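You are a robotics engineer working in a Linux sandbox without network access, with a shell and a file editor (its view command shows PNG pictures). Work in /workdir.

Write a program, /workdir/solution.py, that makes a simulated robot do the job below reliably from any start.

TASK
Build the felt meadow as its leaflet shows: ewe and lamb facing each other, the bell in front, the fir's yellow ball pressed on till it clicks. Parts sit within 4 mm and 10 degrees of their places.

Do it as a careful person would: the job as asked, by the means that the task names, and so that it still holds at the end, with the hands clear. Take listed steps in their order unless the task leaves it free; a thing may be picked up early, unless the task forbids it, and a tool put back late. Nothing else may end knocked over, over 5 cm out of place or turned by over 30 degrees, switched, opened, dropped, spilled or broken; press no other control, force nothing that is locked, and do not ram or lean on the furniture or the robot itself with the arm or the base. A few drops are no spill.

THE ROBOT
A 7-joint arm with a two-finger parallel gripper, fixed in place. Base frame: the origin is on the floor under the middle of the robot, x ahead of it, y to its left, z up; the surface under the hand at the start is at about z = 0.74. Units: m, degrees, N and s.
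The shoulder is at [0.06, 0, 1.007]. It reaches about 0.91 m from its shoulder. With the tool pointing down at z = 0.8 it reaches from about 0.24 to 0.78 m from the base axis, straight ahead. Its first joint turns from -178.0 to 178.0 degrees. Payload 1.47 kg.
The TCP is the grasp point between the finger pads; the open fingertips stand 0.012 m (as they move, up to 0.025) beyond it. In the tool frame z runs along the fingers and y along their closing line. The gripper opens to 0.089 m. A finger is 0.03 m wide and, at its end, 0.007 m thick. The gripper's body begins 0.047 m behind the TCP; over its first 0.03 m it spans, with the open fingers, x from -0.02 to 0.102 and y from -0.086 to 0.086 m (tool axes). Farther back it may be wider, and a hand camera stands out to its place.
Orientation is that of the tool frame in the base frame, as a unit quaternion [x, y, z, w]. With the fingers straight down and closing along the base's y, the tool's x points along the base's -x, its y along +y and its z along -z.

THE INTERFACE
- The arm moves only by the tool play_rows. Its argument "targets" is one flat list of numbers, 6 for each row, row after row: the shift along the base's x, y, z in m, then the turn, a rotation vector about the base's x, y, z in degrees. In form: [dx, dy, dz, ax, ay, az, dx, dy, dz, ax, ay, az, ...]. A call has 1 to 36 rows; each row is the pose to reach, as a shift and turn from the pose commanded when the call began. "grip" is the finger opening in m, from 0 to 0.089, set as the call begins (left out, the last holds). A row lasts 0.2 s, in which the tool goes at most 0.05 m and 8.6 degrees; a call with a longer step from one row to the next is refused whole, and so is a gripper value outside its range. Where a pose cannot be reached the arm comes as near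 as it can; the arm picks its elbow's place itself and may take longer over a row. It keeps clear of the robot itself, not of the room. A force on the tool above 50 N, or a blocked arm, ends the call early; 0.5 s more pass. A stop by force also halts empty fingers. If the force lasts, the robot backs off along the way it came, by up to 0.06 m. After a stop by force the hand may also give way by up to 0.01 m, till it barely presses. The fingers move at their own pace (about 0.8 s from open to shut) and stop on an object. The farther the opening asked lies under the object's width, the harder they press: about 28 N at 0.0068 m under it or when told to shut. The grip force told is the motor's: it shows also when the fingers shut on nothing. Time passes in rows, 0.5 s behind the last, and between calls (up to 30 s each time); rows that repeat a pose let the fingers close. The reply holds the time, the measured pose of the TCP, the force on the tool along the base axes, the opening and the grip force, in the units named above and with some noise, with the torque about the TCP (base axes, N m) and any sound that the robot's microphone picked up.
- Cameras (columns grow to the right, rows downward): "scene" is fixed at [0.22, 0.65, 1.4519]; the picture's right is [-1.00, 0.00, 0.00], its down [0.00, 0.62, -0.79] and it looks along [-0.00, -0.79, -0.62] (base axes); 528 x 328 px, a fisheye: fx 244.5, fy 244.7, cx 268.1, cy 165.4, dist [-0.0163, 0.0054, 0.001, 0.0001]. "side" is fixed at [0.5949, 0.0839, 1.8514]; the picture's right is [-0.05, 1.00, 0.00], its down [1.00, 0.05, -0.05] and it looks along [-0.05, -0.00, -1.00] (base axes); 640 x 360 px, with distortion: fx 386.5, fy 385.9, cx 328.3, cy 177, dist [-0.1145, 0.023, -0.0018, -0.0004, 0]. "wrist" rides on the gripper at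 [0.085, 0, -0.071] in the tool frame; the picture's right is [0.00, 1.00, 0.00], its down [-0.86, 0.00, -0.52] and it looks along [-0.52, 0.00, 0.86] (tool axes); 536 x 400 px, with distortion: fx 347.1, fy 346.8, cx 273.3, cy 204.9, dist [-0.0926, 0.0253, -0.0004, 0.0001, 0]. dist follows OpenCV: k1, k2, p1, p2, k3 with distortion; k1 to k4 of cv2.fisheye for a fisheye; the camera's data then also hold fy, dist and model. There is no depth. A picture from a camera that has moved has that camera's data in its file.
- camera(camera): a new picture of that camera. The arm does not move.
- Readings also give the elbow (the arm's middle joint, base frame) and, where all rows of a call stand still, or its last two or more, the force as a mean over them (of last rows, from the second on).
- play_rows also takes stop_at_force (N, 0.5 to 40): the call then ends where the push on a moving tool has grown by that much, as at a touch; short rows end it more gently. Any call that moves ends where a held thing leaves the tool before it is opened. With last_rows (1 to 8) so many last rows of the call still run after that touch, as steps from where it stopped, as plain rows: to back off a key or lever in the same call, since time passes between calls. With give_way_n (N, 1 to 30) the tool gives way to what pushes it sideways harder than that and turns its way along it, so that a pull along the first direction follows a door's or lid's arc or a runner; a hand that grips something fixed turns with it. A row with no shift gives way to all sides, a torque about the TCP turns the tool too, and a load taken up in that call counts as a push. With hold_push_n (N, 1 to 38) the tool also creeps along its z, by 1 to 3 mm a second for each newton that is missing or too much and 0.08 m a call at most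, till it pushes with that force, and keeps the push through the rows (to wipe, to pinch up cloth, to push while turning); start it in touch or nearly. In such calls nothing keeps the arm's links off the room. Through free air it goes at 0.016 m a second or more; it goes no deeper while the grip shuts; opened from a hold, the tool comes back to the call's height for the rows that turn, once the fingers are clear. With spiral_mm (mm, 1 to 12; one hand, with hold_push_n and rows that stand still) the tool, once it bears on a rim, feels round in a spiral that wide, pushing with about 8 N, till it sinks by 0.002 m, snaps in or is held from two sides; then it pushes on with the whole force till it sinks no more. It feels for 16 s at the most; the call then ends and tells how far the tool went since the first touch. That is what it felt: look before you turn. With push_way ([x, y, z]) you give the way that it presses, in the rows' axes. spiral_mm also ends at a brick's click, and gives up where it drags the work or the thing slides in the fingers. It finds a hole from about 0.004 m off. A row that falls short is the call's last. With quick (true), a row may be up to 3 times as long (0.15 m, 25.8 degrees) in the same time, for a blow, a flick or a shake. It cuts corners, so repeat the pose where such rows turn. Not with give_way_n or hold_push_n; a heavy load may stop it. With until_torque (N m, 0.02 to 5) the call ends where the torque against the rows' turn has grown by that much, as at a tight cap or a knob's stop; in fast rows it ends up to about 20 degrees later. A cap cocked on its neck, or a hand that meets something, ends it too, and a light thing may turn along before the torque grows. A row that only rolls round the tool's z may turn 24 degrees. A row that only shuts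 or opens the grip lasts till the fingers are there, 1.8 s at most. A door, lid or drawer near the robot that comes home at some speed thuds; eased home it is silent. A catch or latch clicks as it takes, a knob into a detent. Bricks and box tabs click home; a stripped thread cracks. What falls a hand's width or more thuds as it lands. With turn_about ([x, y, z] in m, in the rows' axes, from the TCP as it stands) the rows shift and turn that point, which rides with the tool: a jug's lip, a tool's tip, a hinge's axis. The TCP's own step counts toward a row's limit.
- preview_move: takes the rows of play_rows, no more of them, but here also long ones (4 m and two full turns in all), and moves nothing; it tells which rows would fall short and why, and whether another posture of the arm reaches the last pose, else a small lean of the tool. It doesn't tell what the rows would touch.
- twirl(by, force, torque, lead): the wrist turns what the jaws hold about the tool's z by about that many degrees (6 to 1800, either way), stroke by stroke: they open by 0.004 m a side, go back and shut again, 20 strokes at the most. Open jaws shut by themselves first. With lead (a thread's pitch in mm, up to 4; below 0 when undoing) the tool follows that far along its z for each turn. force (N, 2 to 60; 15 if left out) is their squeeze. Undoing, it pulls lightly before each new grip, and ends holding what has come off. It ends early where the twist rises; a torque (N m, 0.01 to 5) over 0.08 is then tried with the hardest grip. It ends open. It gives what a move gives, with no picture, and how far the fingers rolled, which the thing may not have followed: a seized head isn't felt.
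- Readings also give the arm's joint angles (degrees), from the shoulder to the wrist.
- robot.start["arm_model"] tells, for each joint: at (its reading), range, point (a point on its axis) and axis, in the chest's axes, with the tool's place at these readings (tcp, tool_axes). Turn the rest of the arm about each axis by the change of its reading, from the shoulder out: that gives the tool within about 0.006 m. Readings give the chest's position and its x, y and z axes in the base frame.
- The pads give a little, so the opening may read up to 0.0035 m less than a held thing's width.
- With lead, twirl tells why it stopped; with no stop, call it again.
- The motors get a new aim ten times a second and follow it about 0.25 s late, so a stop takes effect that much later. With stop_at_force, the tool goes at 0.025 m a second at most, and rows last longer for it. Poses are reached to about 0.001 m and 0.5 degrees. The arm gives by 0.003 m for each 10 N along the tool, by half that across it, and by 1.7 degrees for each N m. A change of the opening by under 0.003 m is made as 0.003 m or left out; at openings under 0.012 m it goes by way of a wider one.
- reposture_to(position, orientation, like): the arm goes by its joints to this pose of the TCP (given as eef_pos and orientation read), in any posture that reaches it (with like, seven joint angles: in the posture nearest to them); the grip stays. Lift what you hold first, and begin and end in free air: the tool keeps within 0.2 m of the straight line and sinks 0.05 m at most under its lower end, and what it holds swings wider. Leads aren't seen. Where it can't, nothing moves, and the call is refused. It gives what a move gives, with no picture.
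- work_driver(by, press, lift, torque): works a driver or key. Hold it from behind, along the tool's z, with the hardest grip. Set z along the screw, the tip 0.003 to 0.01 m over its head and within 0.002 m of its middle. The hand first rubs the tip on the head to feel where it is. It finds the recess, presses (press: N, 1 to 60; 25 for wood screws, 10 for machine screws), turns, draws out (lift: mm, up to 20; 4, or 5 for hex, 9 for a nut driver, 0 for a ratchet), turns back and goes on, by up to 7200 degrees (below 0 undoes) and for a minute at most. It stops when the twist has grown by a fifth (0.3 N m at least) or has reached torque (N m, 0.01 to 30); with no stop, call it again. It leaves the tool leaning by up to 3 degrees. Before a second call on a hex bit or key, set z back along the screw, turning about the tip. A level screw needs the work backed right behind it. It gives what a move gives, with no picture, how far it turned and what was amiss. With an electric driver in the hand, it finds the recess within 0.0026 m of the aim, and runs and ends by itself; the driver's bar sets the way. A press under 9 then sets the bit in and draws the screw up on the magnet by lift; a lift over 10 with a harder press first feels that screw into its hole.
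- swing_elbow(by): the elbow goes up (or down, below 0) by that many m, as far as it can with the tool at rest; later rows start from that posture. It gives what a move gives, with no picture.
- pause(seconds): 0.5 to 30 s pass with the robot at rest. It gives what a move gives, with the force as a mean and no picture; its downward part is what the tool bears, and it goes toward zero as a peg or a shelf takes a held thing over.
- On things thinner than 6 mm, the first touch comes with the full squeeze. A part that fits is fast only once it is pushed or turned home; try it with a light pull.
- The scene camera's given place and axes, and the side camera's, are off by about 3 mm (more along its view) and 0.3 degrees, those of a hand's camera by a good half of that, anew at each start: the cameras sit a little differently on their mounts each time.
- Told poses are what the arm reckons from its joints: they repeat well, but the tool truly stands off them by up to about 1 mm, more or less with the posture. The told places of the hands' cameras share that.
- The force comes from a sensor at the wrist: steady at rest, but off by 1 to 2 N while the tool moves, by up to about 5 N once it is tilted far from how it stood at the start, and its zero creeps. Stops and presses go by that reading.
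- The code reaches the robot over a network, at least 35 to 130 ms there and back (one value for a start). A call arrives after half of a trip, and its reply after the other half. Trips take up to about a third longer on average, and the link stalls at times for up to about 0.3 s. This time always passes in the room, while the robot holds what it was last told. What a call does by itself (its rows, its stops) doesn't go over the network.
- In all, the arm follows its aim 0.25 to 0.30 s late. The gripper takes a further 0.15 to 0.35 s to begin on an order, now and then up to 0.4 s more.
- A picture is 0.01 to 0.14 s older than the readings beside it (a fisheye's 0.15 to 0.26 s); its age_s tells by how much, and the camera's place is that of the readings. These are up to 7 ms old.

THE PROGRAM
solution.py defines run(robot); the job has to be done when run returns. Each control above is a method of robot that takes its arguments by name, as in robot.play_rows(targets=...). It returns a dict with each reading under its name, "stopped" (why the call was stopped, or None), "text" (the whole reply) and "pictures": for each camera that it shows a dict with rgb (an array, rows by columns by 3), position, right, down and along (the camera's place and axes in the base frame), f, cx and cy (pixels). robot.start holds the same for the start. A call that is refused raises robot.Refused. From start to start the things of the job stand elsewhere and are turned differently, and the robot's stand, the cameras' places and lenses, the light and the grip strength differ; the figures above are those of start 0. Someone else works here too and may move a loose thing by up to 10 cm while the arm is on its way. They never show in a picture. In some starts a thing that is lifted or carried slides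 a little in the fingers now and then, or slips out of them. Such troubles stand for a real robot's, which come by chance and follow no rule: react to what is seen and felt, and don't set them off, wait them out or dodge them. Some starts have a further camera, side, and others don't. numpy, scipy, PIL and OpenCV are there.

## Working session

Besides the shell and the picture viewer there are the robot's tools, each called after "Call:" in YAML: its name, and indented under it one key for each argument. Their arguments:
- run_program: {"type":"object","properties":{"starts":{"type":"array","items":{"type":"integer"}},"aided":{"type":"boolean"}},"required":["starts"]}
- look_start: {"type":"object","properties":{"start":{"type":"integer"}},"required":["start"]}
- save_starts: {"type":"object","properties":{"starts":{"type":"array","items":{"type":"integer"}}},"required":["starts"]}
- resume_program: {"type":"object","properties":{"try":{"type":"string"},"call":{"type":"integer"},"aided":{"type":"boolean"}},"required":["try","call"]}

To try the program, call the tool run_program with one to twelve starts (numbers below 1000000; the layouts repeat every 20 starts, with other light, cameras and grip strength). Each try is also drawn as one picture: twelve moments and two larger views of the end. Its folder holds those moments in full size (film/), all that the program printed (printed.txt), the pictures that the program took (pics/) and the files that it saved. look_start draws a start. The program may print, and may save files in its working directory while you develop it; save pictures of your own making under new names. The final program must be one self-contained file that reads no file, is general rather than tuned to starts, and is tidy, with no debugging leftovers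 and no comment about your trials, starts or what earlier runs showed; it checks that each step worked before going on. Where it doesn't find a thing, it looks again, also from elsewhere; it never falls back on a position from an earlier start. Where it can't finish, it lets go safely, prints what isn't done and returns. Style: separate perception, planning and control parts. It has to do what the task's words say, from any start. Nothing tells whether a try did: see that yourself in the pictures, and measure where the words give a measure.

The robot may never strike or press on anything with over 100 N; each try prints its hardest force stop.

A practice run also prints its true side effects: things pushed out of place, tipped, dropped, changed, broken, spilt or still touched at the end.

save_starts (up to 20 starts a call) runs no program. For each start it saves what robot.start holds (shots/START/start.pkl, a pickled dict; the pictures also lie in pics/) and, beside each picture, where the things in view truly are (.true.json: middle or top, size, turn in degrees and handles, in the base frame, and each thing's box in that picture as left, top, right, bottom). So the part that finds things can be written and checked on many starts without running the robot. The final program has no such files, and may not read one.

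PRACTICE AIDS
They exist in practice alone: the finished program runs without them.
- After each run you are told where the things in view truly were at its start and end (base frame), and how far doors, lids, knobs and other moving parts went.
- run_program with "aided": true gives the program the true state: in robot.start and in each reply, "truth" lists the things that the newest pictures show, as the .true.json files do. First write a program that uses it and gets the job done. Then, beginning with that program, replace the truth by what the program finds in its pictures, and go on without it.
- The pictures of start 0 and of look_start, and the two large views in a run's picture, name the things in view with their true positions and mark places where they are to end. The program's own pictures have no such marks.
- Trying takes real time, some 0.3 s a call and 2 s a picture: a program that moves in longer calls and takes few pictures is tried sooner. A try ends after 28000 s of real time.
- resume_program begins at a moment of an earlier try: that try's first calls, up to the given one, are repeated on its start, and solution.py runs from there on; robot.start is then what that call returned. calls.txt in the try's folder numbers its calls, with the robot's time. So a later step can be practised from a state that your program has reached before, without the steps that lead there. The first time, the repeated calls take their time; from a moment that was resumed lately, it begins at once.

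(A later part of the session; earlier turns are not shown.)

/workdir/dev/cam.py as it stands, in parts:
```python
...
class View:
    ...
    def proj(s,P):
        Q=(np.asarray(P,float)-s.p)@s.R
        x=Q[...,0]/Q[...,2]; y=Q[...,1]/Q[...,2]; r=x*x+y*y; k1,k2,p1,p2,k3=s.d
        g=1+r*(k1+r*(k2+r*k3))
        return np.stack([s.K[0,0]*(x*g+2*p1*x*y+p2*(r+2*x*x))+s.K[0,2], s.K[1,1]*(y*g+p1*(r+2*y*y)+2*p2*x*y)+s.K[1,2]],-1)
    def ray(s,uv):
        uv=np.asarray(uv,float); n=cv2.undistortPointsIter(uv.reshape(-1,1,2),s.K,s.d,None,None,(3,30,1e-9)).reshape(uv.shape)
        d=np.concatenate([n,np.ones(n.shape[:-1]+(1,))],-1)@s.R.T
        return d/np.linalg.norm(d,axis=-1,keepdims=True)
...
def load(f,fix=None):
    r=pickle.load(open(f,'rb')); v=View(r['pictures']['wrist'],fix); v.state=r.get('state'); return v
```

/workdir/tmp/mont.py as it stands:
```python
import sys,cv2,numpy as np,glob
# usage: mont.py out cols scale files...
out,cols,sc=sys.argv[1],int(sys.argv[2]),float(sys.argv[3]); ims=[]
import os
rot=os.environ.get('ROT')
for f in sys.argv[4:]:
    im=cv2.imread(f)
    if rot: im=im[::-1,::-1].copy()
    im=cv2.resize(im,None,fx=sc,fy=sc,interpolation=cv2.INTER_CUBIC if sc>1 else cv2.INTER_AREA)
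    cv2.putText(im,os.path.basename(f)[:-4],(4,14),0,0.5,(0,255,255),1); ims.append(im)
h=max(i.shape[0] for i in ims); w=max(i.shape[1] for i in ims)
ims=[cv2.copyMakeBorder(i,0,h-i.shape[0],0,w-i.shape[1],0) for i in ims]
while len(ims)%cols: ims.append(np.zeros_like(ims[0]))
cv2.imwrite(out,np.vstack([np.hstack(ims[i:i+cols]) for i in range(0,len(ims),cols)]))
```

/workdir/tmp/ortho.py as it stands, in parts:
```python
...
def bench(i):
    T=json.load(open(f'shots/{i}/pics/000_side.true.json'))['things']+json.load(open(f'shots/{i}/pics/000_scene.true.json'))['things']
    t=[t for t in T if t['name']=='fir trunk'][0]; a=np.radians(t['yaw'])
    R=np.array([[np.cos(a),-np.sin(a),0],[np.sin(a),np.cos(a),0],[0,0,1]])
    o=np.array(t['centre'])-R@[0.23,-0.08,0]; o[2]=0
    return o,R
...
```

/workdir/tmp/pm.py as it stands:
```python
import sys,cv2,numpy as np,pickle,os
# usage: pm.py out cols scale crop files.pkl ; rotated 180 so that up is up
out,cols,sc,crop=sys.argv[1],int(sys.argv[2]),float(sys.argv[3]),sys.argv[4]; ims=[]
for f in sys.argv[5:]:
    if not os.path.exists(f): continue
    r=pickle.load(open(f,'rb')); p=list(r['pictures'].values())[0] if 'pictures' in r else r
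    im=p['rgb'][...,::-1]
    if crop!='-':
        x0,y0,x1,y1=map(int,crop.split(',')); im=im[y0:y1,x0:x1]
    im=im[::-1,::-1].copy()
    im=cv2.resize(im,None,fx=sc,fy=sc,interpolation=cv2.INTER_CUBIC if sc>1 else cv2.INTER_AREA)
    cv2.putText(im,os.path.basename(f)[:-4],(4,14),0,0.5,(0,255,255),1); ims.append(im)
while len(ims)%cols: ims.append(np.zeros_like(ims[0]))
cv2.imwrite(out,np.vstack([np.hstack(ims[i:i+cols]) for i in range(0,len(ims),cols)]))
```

View /workdir/tmp/a.png

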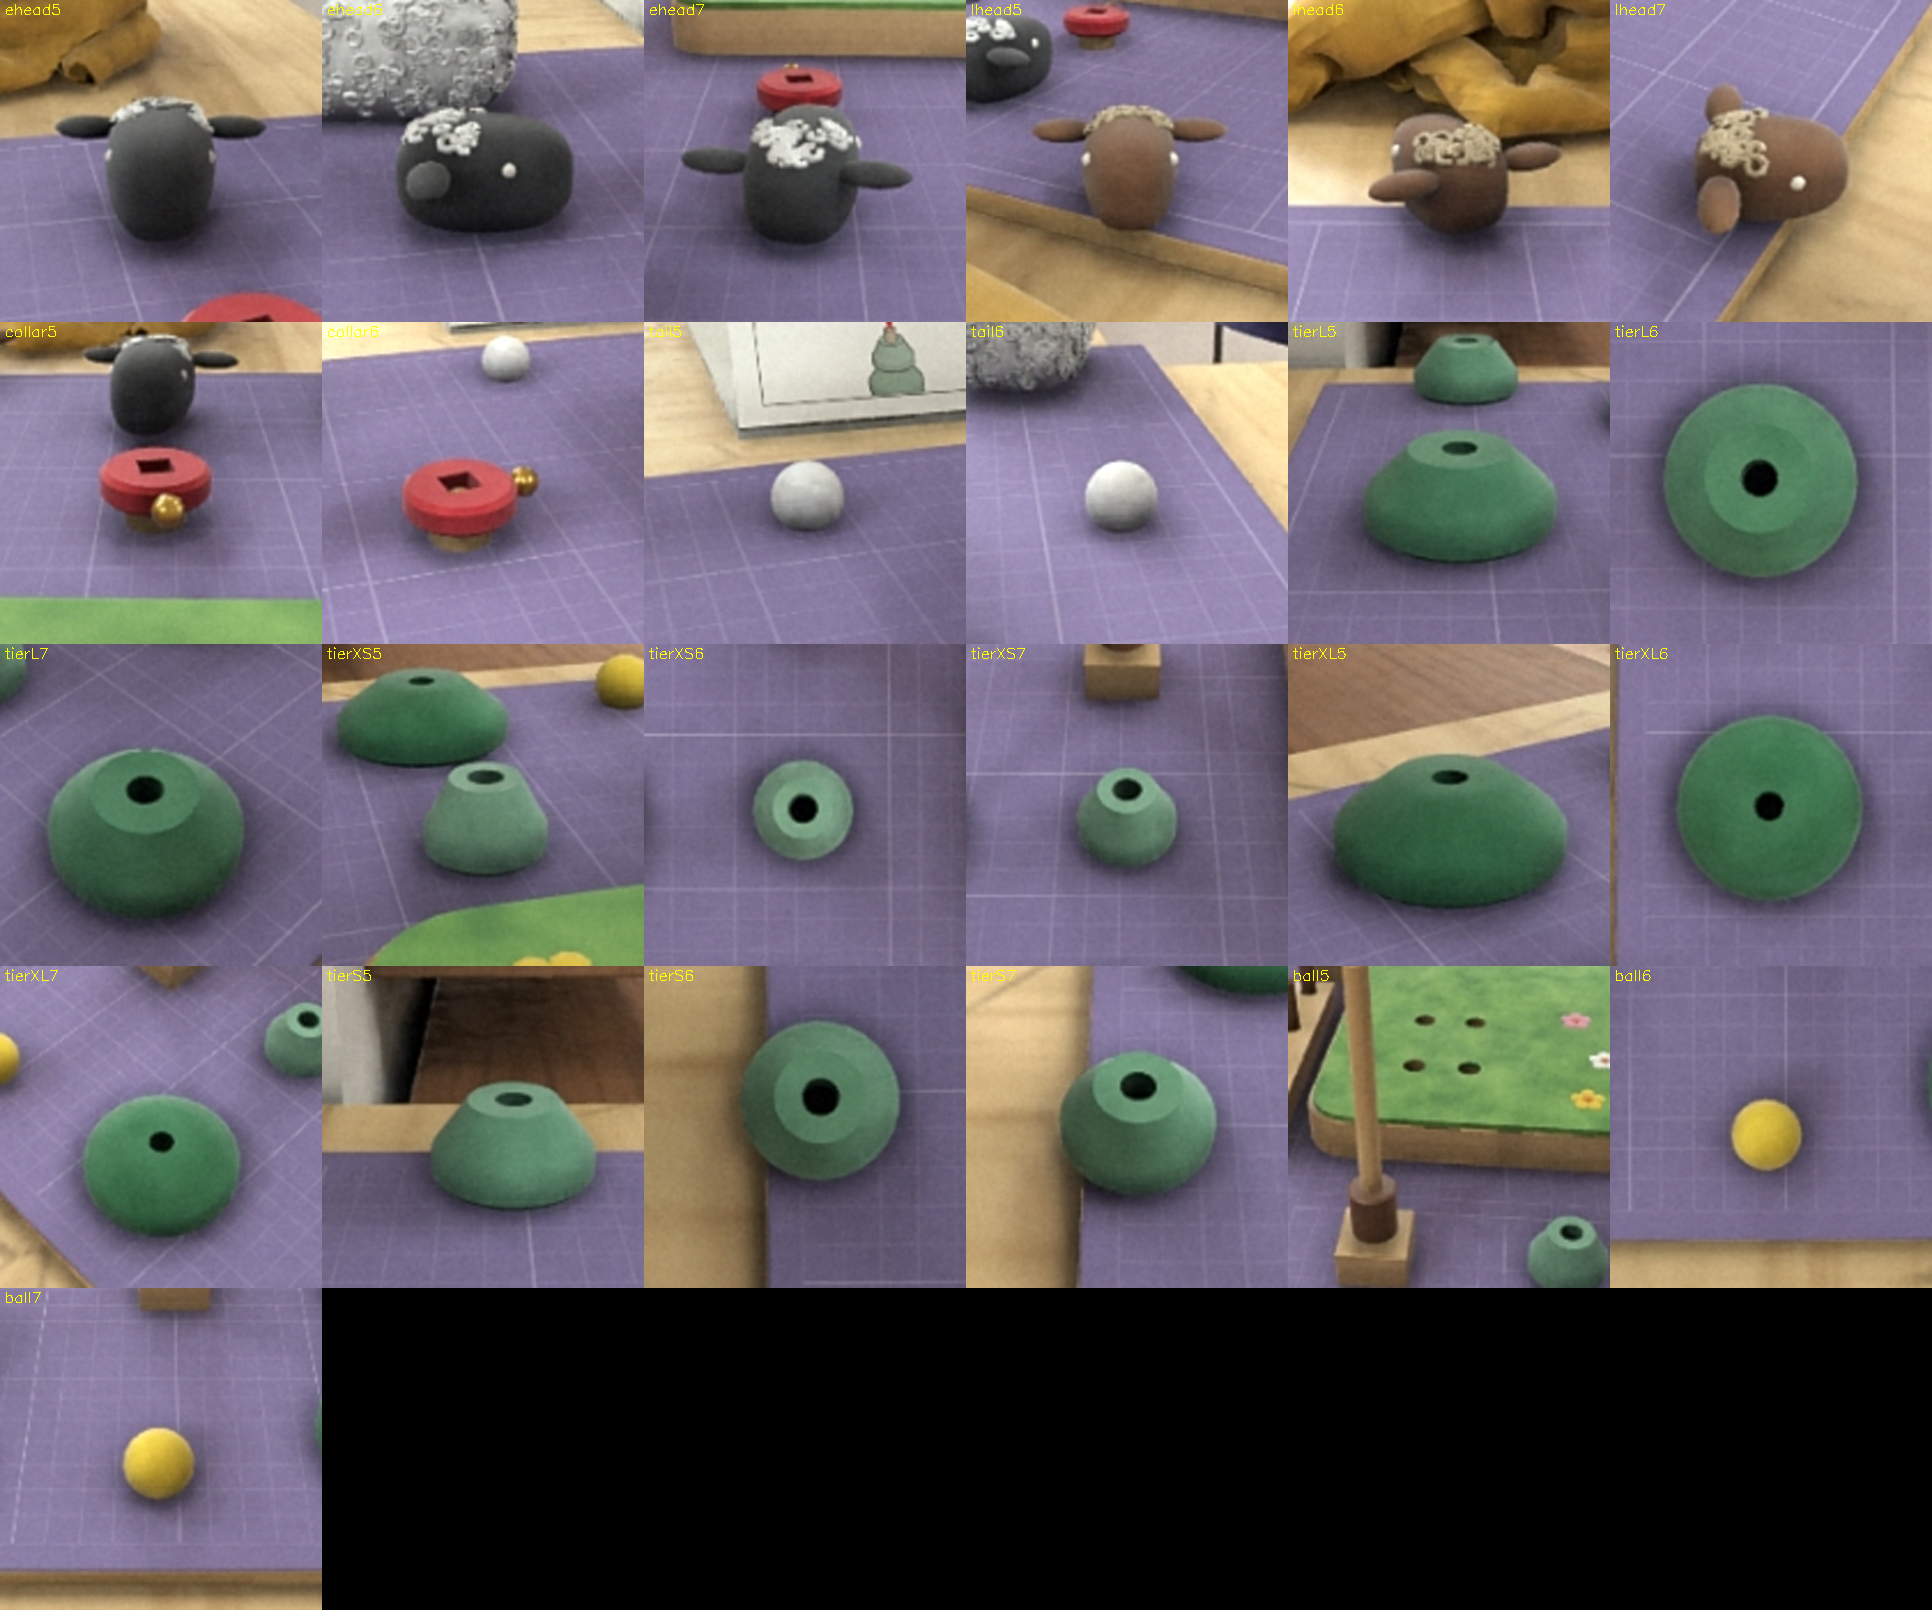

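View /workdir/tmp/b.png

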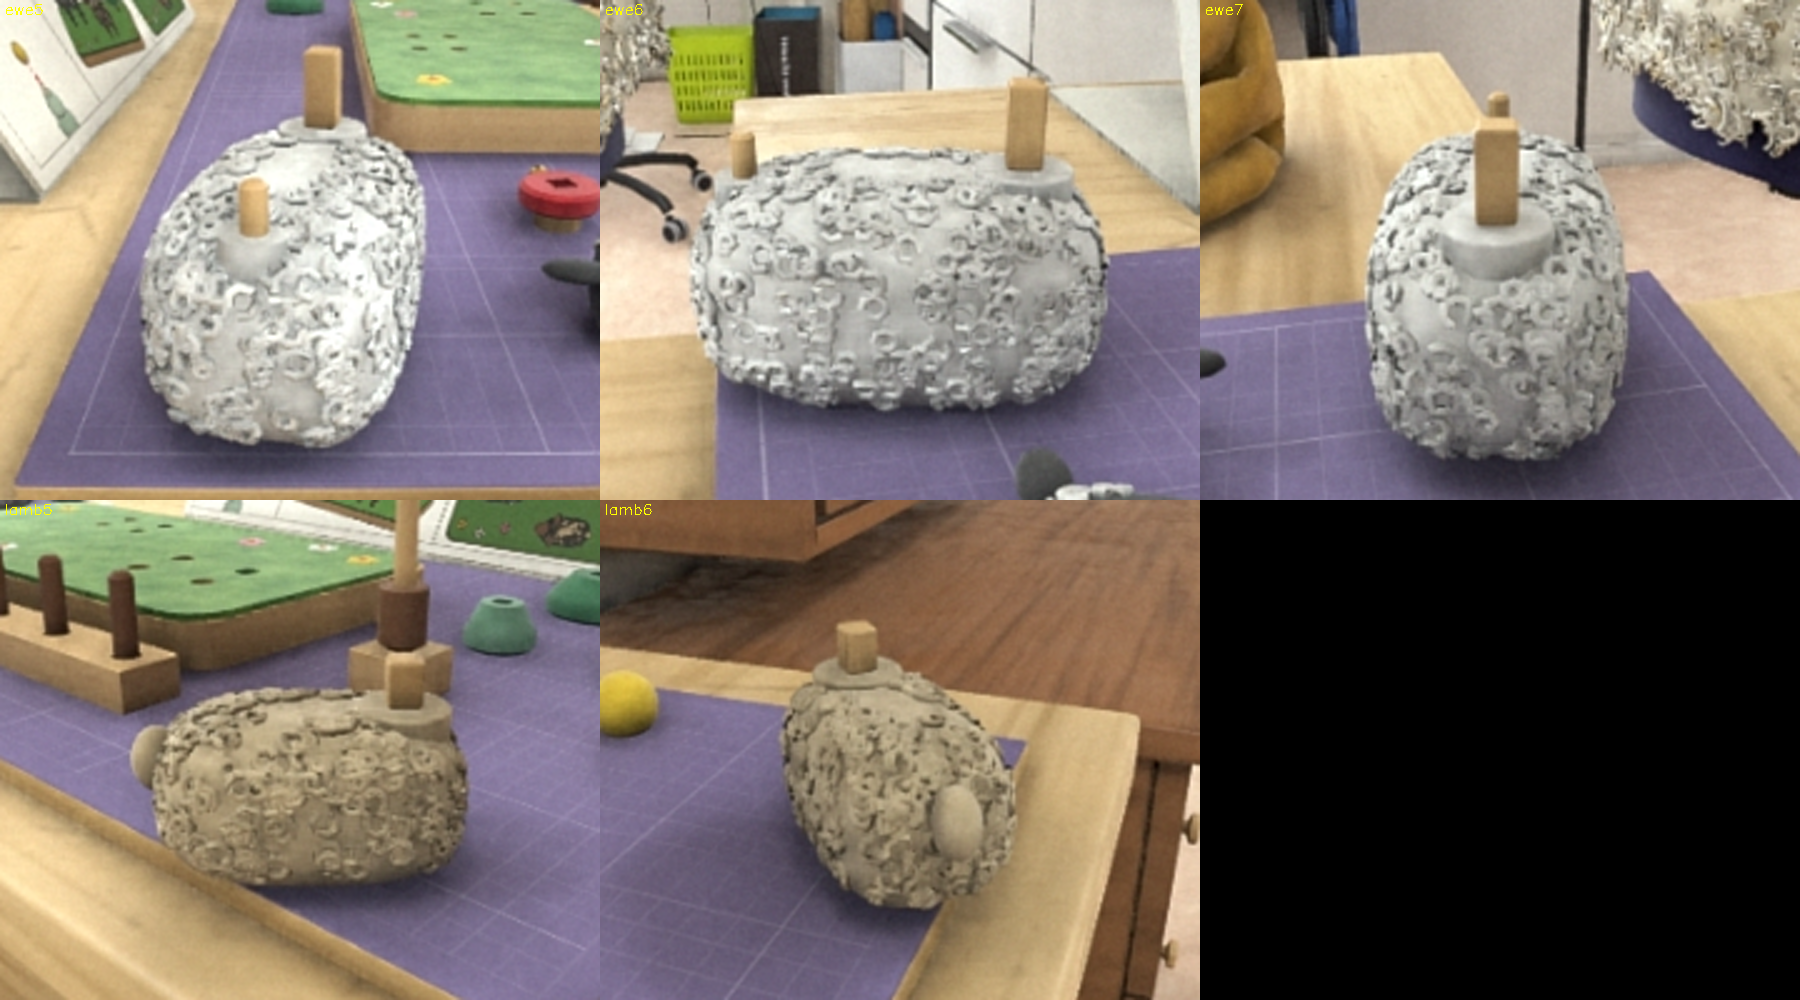

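```bash
cd /workdir; head -12 runs/006_start9/printed.txt; cat > tmp/env.py <<'E'
import sys; sys.path.insert(0,'dev'); sys.path.insert(0,'tmp')
from cam import *
from ortho import bench
for i in (3,6,12,1):
    v=View(pickle.load(open(f'shots/{i}/start.pkl','rb'))['pictures']['side'])
    cv2.imwrite(f'tmp/side{i}.png',cv2.resize(v.rgb,None,fx=1.55,fy=1.55,interpolation=cv2.INTER_CUBIC)[...,::-1])
E
python3 tmp/env.py; python3 tmp/mont.py tmp/a.png 2 1 tmp/side{3,6,12,1}.png; python3 tmp/pm.py tmp/b.png 3 1.2 - runs/006_start9/{tierL5,tierS5,tierXL5,lamb6,ball5,lamb5}.pkl
```

```text
off [0.0013 0.0015 0.    ] time: 174.2
eef_pos: [0.5012, -0.328, 0.95]
orientation: [0.831, 0.478, -0.245, 0.141]
force: [-0.7, -0.1, 0.3]
wrist_torque: [0.0, -0.11, 0.06]
grip_width: 0.0888
gripper_force: 0.1
joint angles: [-0.1, 19.8, -28.0, 101.7, -26.3, 65.3, -74.5]
elbow: [0.2032, -0.0249, 1.267]
joints allow a turn about the tool's z of: [300.0, -100.0]
chest position: [0.0, -0.0, 1.0071]
chest axes: [[1.0, 0.0, 0.0], [0.0, 1.0, 0.0], [0.0, 0.0, 1.0]]
```

View /workdir/tmp/a.png

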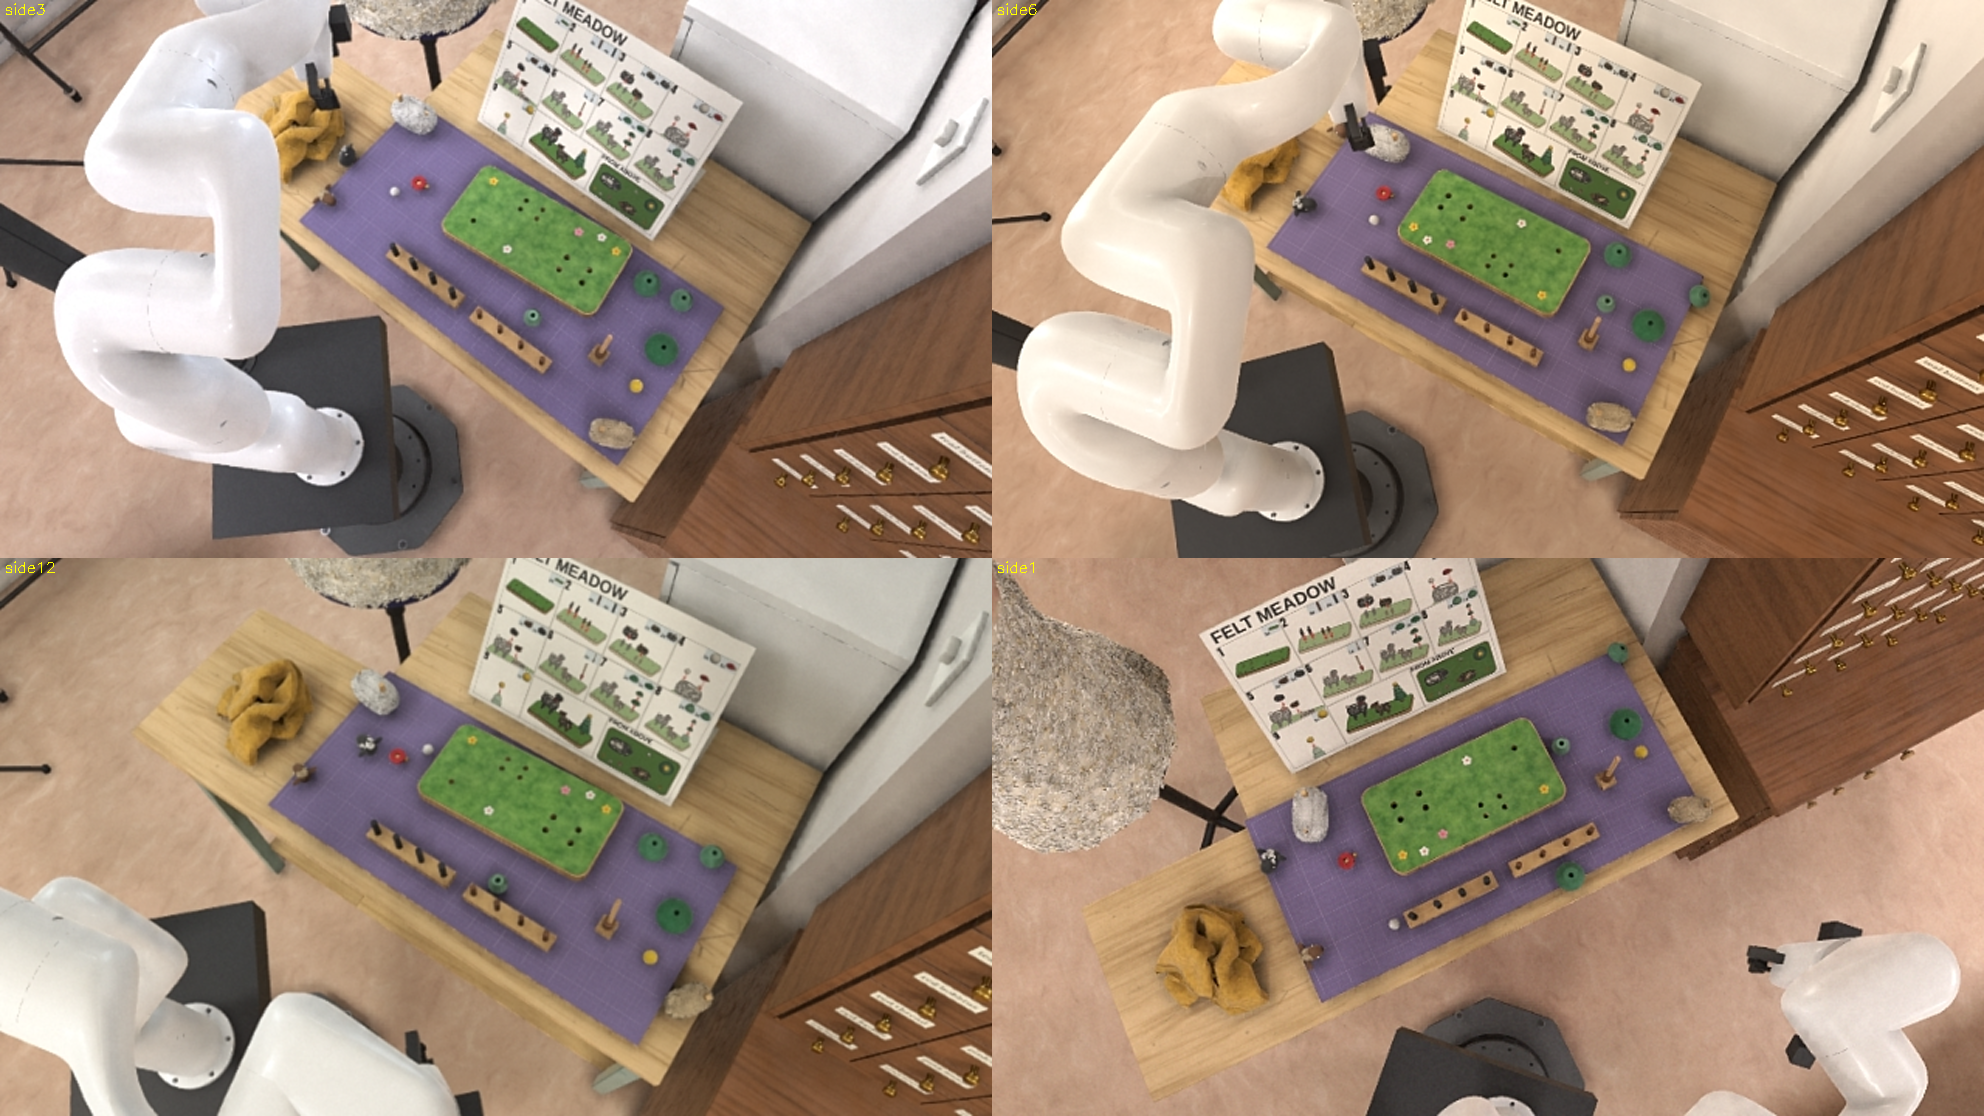

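View /workdir/tmp/b.png

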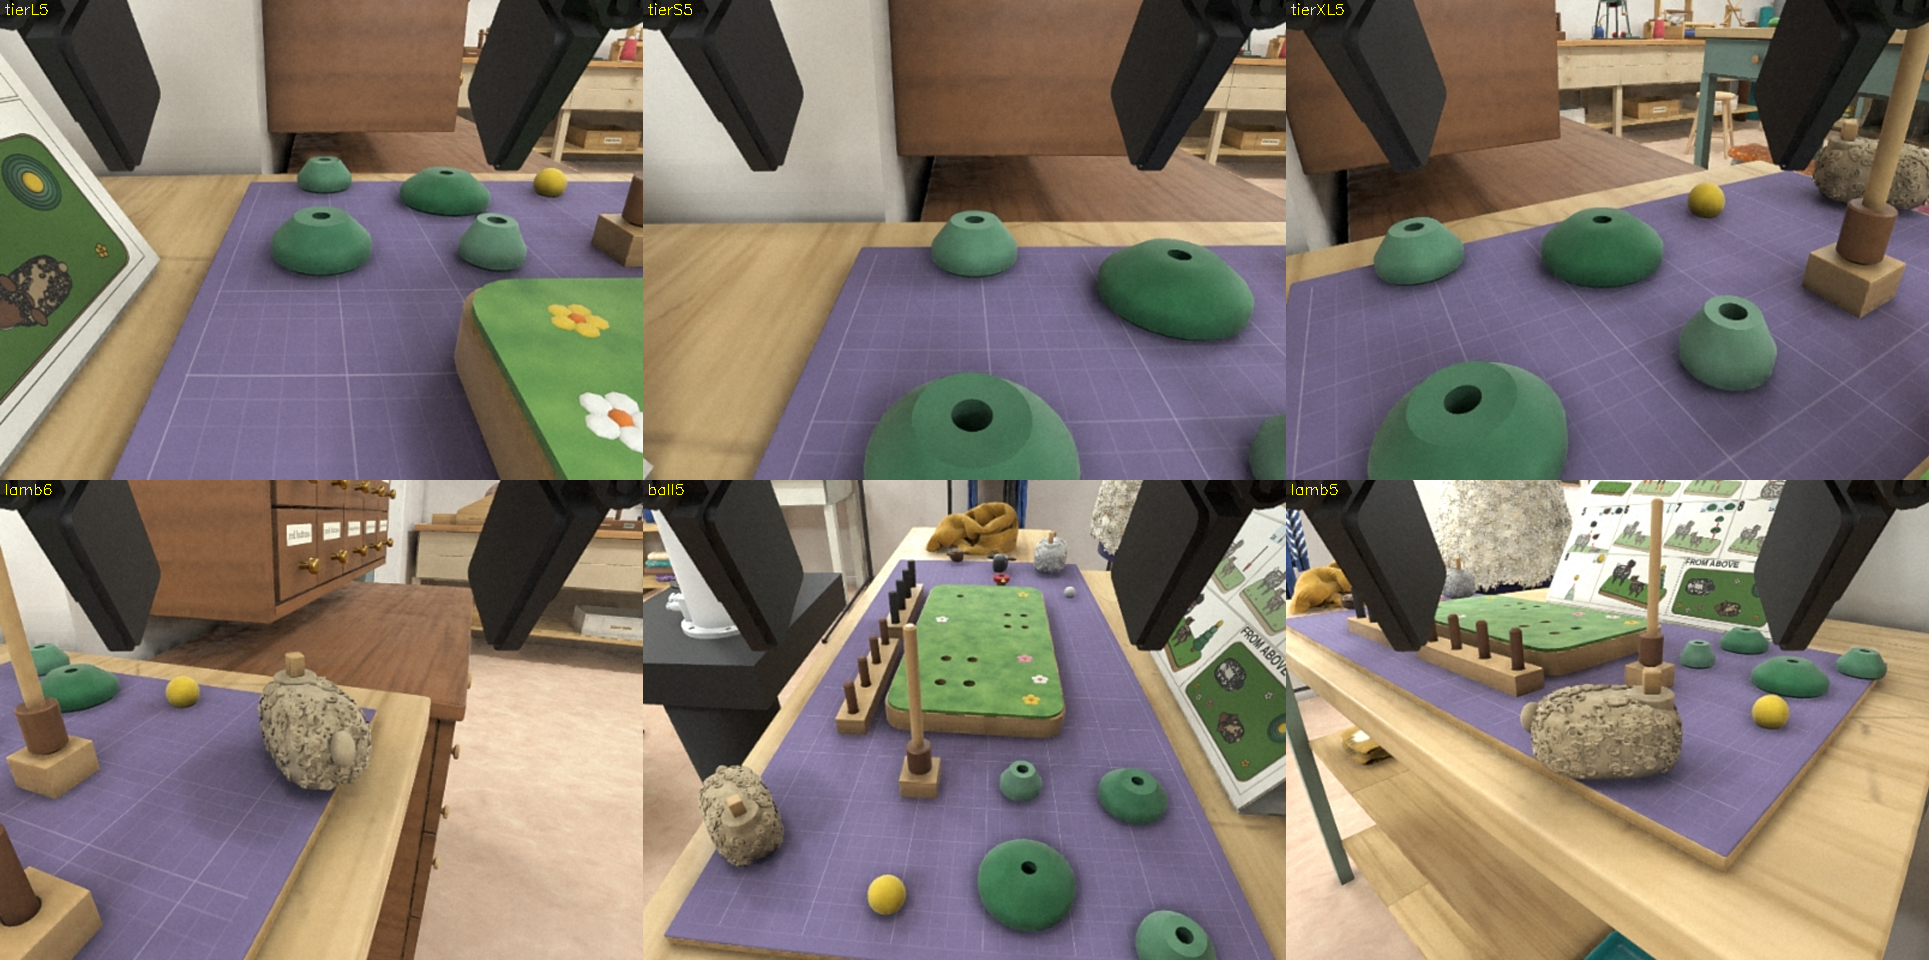

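```bash
cd /workdir; cat > tmp/env2.py <<'E'
import sys; sys.path.insert(0,'dev'); sys.path.insert(0,'tmp')
from cam import *
from ortho import bench
def tri(rays):
    A=np.zeros((3,3)); b=np.zeros(3)
    for o,d in rays: M=np.eye(3)-np.outer(d,d); A+=M; b+=M@o
    p=np.linalg.solve(A,b); return p,[round(float(np.linalg.norm(np.cross(p-o,d))),3) for o,d in rays]
def side(i,u,v):
    V=View(pickle.load(open(f'shots/{i}/start.pkl','rb'))['pictures']['side']); o,R=bench(i)
    return R.T@(V.p-o),R.T@V.ray([u/1.55,v/1.55])
def wr(n,u,v):
    V=load(f'runs/006_start9/{n}.pkl'); o,R=bench(9)
    return R.T@(V.p-o),R.T@V.ray([535-(u%643)/1.2,399-(v%480)/1.2])
print('cab front',tri([side(3,749,451),side(6,754,411),side(12,772,460),side(1,756,144),wr('tierL5',455,131),wr('lamb6',275,620),wr('tierXL5',1560,138)]))
print('cab back',tri([side(3,793,349),side(6,786,304),side(12,812,354),side(1,691,68),wr('tierL5',270,132),wr('tierS5',897,155)]))
print('table back right',tri([side(3,811,222),side(6,784,182),side(12,822,214)]))
print('table front right',tri([side(3,634,502),side(6,652,480),side(12,657,528),side(1,746,262),wr('lamb6',430,700)]))
print('mat br',tri([side(3,724,306),side(6,711,277),side(12,738,308),wr('tierL5',251,182),wr('tierS5',860,248)]))
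print('mat fr',tri([side(3,620,465),side(6,632,447),side(12,640,487),wr('lamb6',377,710),wr('ball5',667,935),wr('lamb5',1725,859)]))
print('mat fl',tri([side(3,300,218),side(6,275,246),side(12,269,246),side(1,331,444)]))
def onz(r,z): o,d=r; return o+d*(z-o[2])/d[2]
for r in (side(3,654,238),side(12,672,248),side(3,476,123),side(12,469,135),side(1,302,214),side(1,513,115)): print('leaf bottom',onz(r,0.745))
print('leaf top right',tri([side(3,742,103),side(6,709,82),side(12,756,90)]))
for z in (0.95,1.0,1.05): print(z,onz(side(3,742,103),z),onz(side(1,208,76),z))
print('switch',tri([side(3,946,135),side(6,897,77),side(12,952,88)]))
for n,u in (('tierL5',258),('tierS5',884)): print(wr(n,u,120))
print('drawer corner',tri([side(3,908,135),side(6,868,88),side(12,908,118)]))
E
python3 tmp/env2.py
```

```text
cab front (array([ 0.5151, -0.0686,  0.7608]), [0.01, 0.005, 0.007, 0.01, 0.009, 0.003, 0.009])
cab back (array([0.4953, 0.1272, 0.7606]), [0.009, 0.011, 0.007, 0.014, 0.001, 0.002])
table back right (array([0.4104, 0.3835, 0.7461]), [0.004, 0.002, 0.002])
table front right (array([ 0.4153, -0.2403,  0.7329]), [0.005, 0.003, 0.002, 0.005, 0.0])
mat br (array([0.3591, 0.1314, 0.7459]), [0.005, 0.003, 0.002, 0.002, 0.001])
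mat fr (array([ 0.3625, -0.2073,  0.744 ]), [0.005, 0.004, 0.003, 0.003, 0.001, 0.002])
mat fl (array([-0.3593, -0.2066,  0.7518]), [0.007, 0.003, 0.001, 0.003])
leaf bottom [0.1873 0.172  0.745 ]
leaf bottom [0.2137 0.1713 0.745 ]
leaf bottom [-0.231   0.1682  0.745 ]
leaf bottom [-0.209   0.1727  0.745 ]
leaf bottom [-0.2496  0.1748  0.745 ]
leaf bottom [0.1642 0.1763 0.745 ]
leaf top right (array([0.2118, 0.174 , 1.1568]), [0.011, 0.005, 0.012])
0.95 [0.186  0.3643 0.95  ] [-0.2653  0.363   0.95  ]
1.0 [0.1897 0.3199 1.    ] [-0.2546  0.3284  1.    ]
1.05 [0.1935 0.2755 1.05  ] [-0.2439  0.2938  1.05  ]
switch (array([0.3984, 0.1958, 1.2605]), [0.002, 0.003, 0.002])
(array([0.0488, 0.0803, 0.839 ]), array([ 0.9808,  0.129 , -0.1463]))
(array([0.1684, 0.0799, 0.8394]), array([ 0.9729,  0.173 , -0.1536]))
drawer corner (array([0.441 , 0.4826, 0.9483]), [0.008, 0.004, 0.01])
```

```bash
cd /workdir; grep -v -e chest -e grip -e elbow -e torque -e allow runs/006_start9/printed.txt | head -50; tail -32 runs/006_start9/calls.txt | tr '\n' ';'; cat > tmp/g.py <<'E'
import sys; sys.path.insert(0,'dev')
from cam import *
ims=[]
for i,c in ((0,'scene'),(5,'scene'),(13,'scene'),(10,'scene'),(1,'side'),(2,'side'),(8,'side'),(13,'side')):
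    d=pickle.load(open(f'shots/{i}/start.pkl','rb')); p=d['pictures'][c]; v=View({**p,'dist':list(p['dist'])+[0]*(5-len(p['dist']))})
    def pr(P):
        if c=='side': return v.proj(P)
        Q=(P-v.p)@v.R; return cv2.fisheye.projectPoints(Q.reshape(1,-1,3),np.zeros(3),np.zeros(3),v.K,v.d[:4])[0][0]
    R=Rot.from_quat(d['orientation']); T=lambda x: R.apply(np.array(x,float))+d['eef_pos']
    u=pr(T([[0.03,0,-0.09]]))[0]; s=5; x0,y0=u-50
    M=np.array([[s,0,-x0*s],[0,s,-y0*s]]); im=cv2.warpAffine(v.rgb,M,(500,500),flags=cv2.INTER_CUBIC)
    box=[[x,y,-0.047] for x,y in((-0.02,-0.086),(0.102,-0.086),(0.102,0.086),(-0.02,0.086))]
    cv2.polylines(im,[((pr(T(box))-[x0,y0])*s).astype(np.int32)],True,(255,0,0),1)
    for q in ([0,0,0],[0.085,0,-0.071],[0,0,-0.15],[0,0,-0.247]): cv2.circle(im,tuple(((pr(T([q]))[0]-[x0,y0])*s).astype(int).tolist()),3,(0,255,0),-1)
    ims.append(im)
cv2.imwrite('tmp/a.png',np.vstack([np.hstack(ims[:4]),np.hstack(ims[4:])])[...,::-1])
E
python3 tmp/g.py
```

```text
off [0.0013 0.0015 0.    ] time: 174.2
eef_pos: [0.5012, -0.328, 0.95]
orientation: [0.831, 0.478, -0.245, 0.141]
force: [-0.7, -0.1, 0.3]
joint angles: [-0.1, 19.8, -28.0, 101.7, -26.3, 65.3, -74.5]
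off [-0.0003  0.0036 -0.0003] time: 185.7
eef_pos: [0.5112, -0.4329, 0.9497]
orientation: [0.923, -0.38, -0.054, -0.022]
force: [-16.6, 19.0, 1.4]
joint angles: [-24.3, 44.2, -34.9, 61.3, 22.6, 87.5, -10.0]
STOP stopped in row 3: the force on the tool passed its limit at 91 N (the readings are from after the stop); the commanded pose is now the measured one
off [ 0.0025 -0.0014  0.0522] time: 186.7
eef_pos: [0.514, -0.4379, 0.9457]
orientation: [0.926, -0.376, -0.016, -0.007]
force: [-0.7, 1.6, 1.9]
joint angles: [-21.7, 40.1, -35.4, 69.8, 22.3, 78.7, -11.3]
stops so far: 1, the hardest at 91 N
stopped in row 3: the force on the tool passed its limit at 91 N (the readings are from after the stop); the commanded pose is now the measured one
off [-0.002   0.0013 -0.0039] time: 187.5
eef_pos: [0.512, -0.4366, 0.9461]
orientation: [0.927, -0.373, -0.035, -0.012]
force: [-4.5, 3.1, -0.3]
joint angles: [-23.0, 42.0, -34.9, 66.0, 21.9, 82.7, -11.2]
stops so far: 1, the hardest at 91 N
STOP stopped in row 15: the arm was blocked; the commanded pose is now the measured one
off [0.0993 0.01   0.001 ] time: 212.1
eef_pos: [0.4289, -0.4415, 0.951]
orientation: [0.729, -0.657, -0.143, -0.128]
force: [-0.4, 0.3, 0.4]
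joint angles: [-35.9, 45.6, -35.7, 58.4, 31.7, 103.7, 18.5]
the wrist leant on something, up to 13 N
stops so far: 2, the hardest at 91 N
stopped in row 15: the arm was blocked; the commanded pose is now the measured one
STOP stopped in row 2: the arm was blocked; the commanded pose is now the measured one
off [0.0968 0.0236 0.1164] time: 213.8
eef_pos: [0.4264, -0.4279, 0.9471]
orientation: [0.719, -0.667, -0.143, -0.133]
force: [-0.7, -0.3, 0.0]
joint angles: [-33.0, 42.1, -36.4, 65.5, 31.3, 100.7, 19.4]
the wrist leant on something, up to 18 N
stops so far: 3, the hardest at 91 N
stopped in row 2: the arm was blocked; the commanded pose is now the measured one
118 180.7 s play_rows;119 181.9 s play_rows;120 182.0 s camera;121 182.9 s play_rows;122 185.7 s play_rows;123 186.7 s play_rows;124 186.7 s camera;125 187.5 s play_rows;126 192.1 s play_rows;127 193.0 s play_rows;128 194.4 s play_rows;129 194.5 s camera;130 195.7 s play_rows;131 200.2 s play_rows;132 201.6 s play_rows;133 201.7 s camera;134 202.9 s play_rows;135 205.2 s play_rows;136 207.4 s play_rows;137 207.4 s camera;138 208.6 s play_rows;139 212.1 s play_rows;140 213.8 s play_rows;141 213.9 s camera;142 214.7 s play_rows;143 216.7 s play_rows;144 217.7 s play_rows;145 217.8 s camera;146 218.6 s play_rows;147 220.1 s play_rows;148 221.3 s play_rows;149 221.4 s camera;
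```

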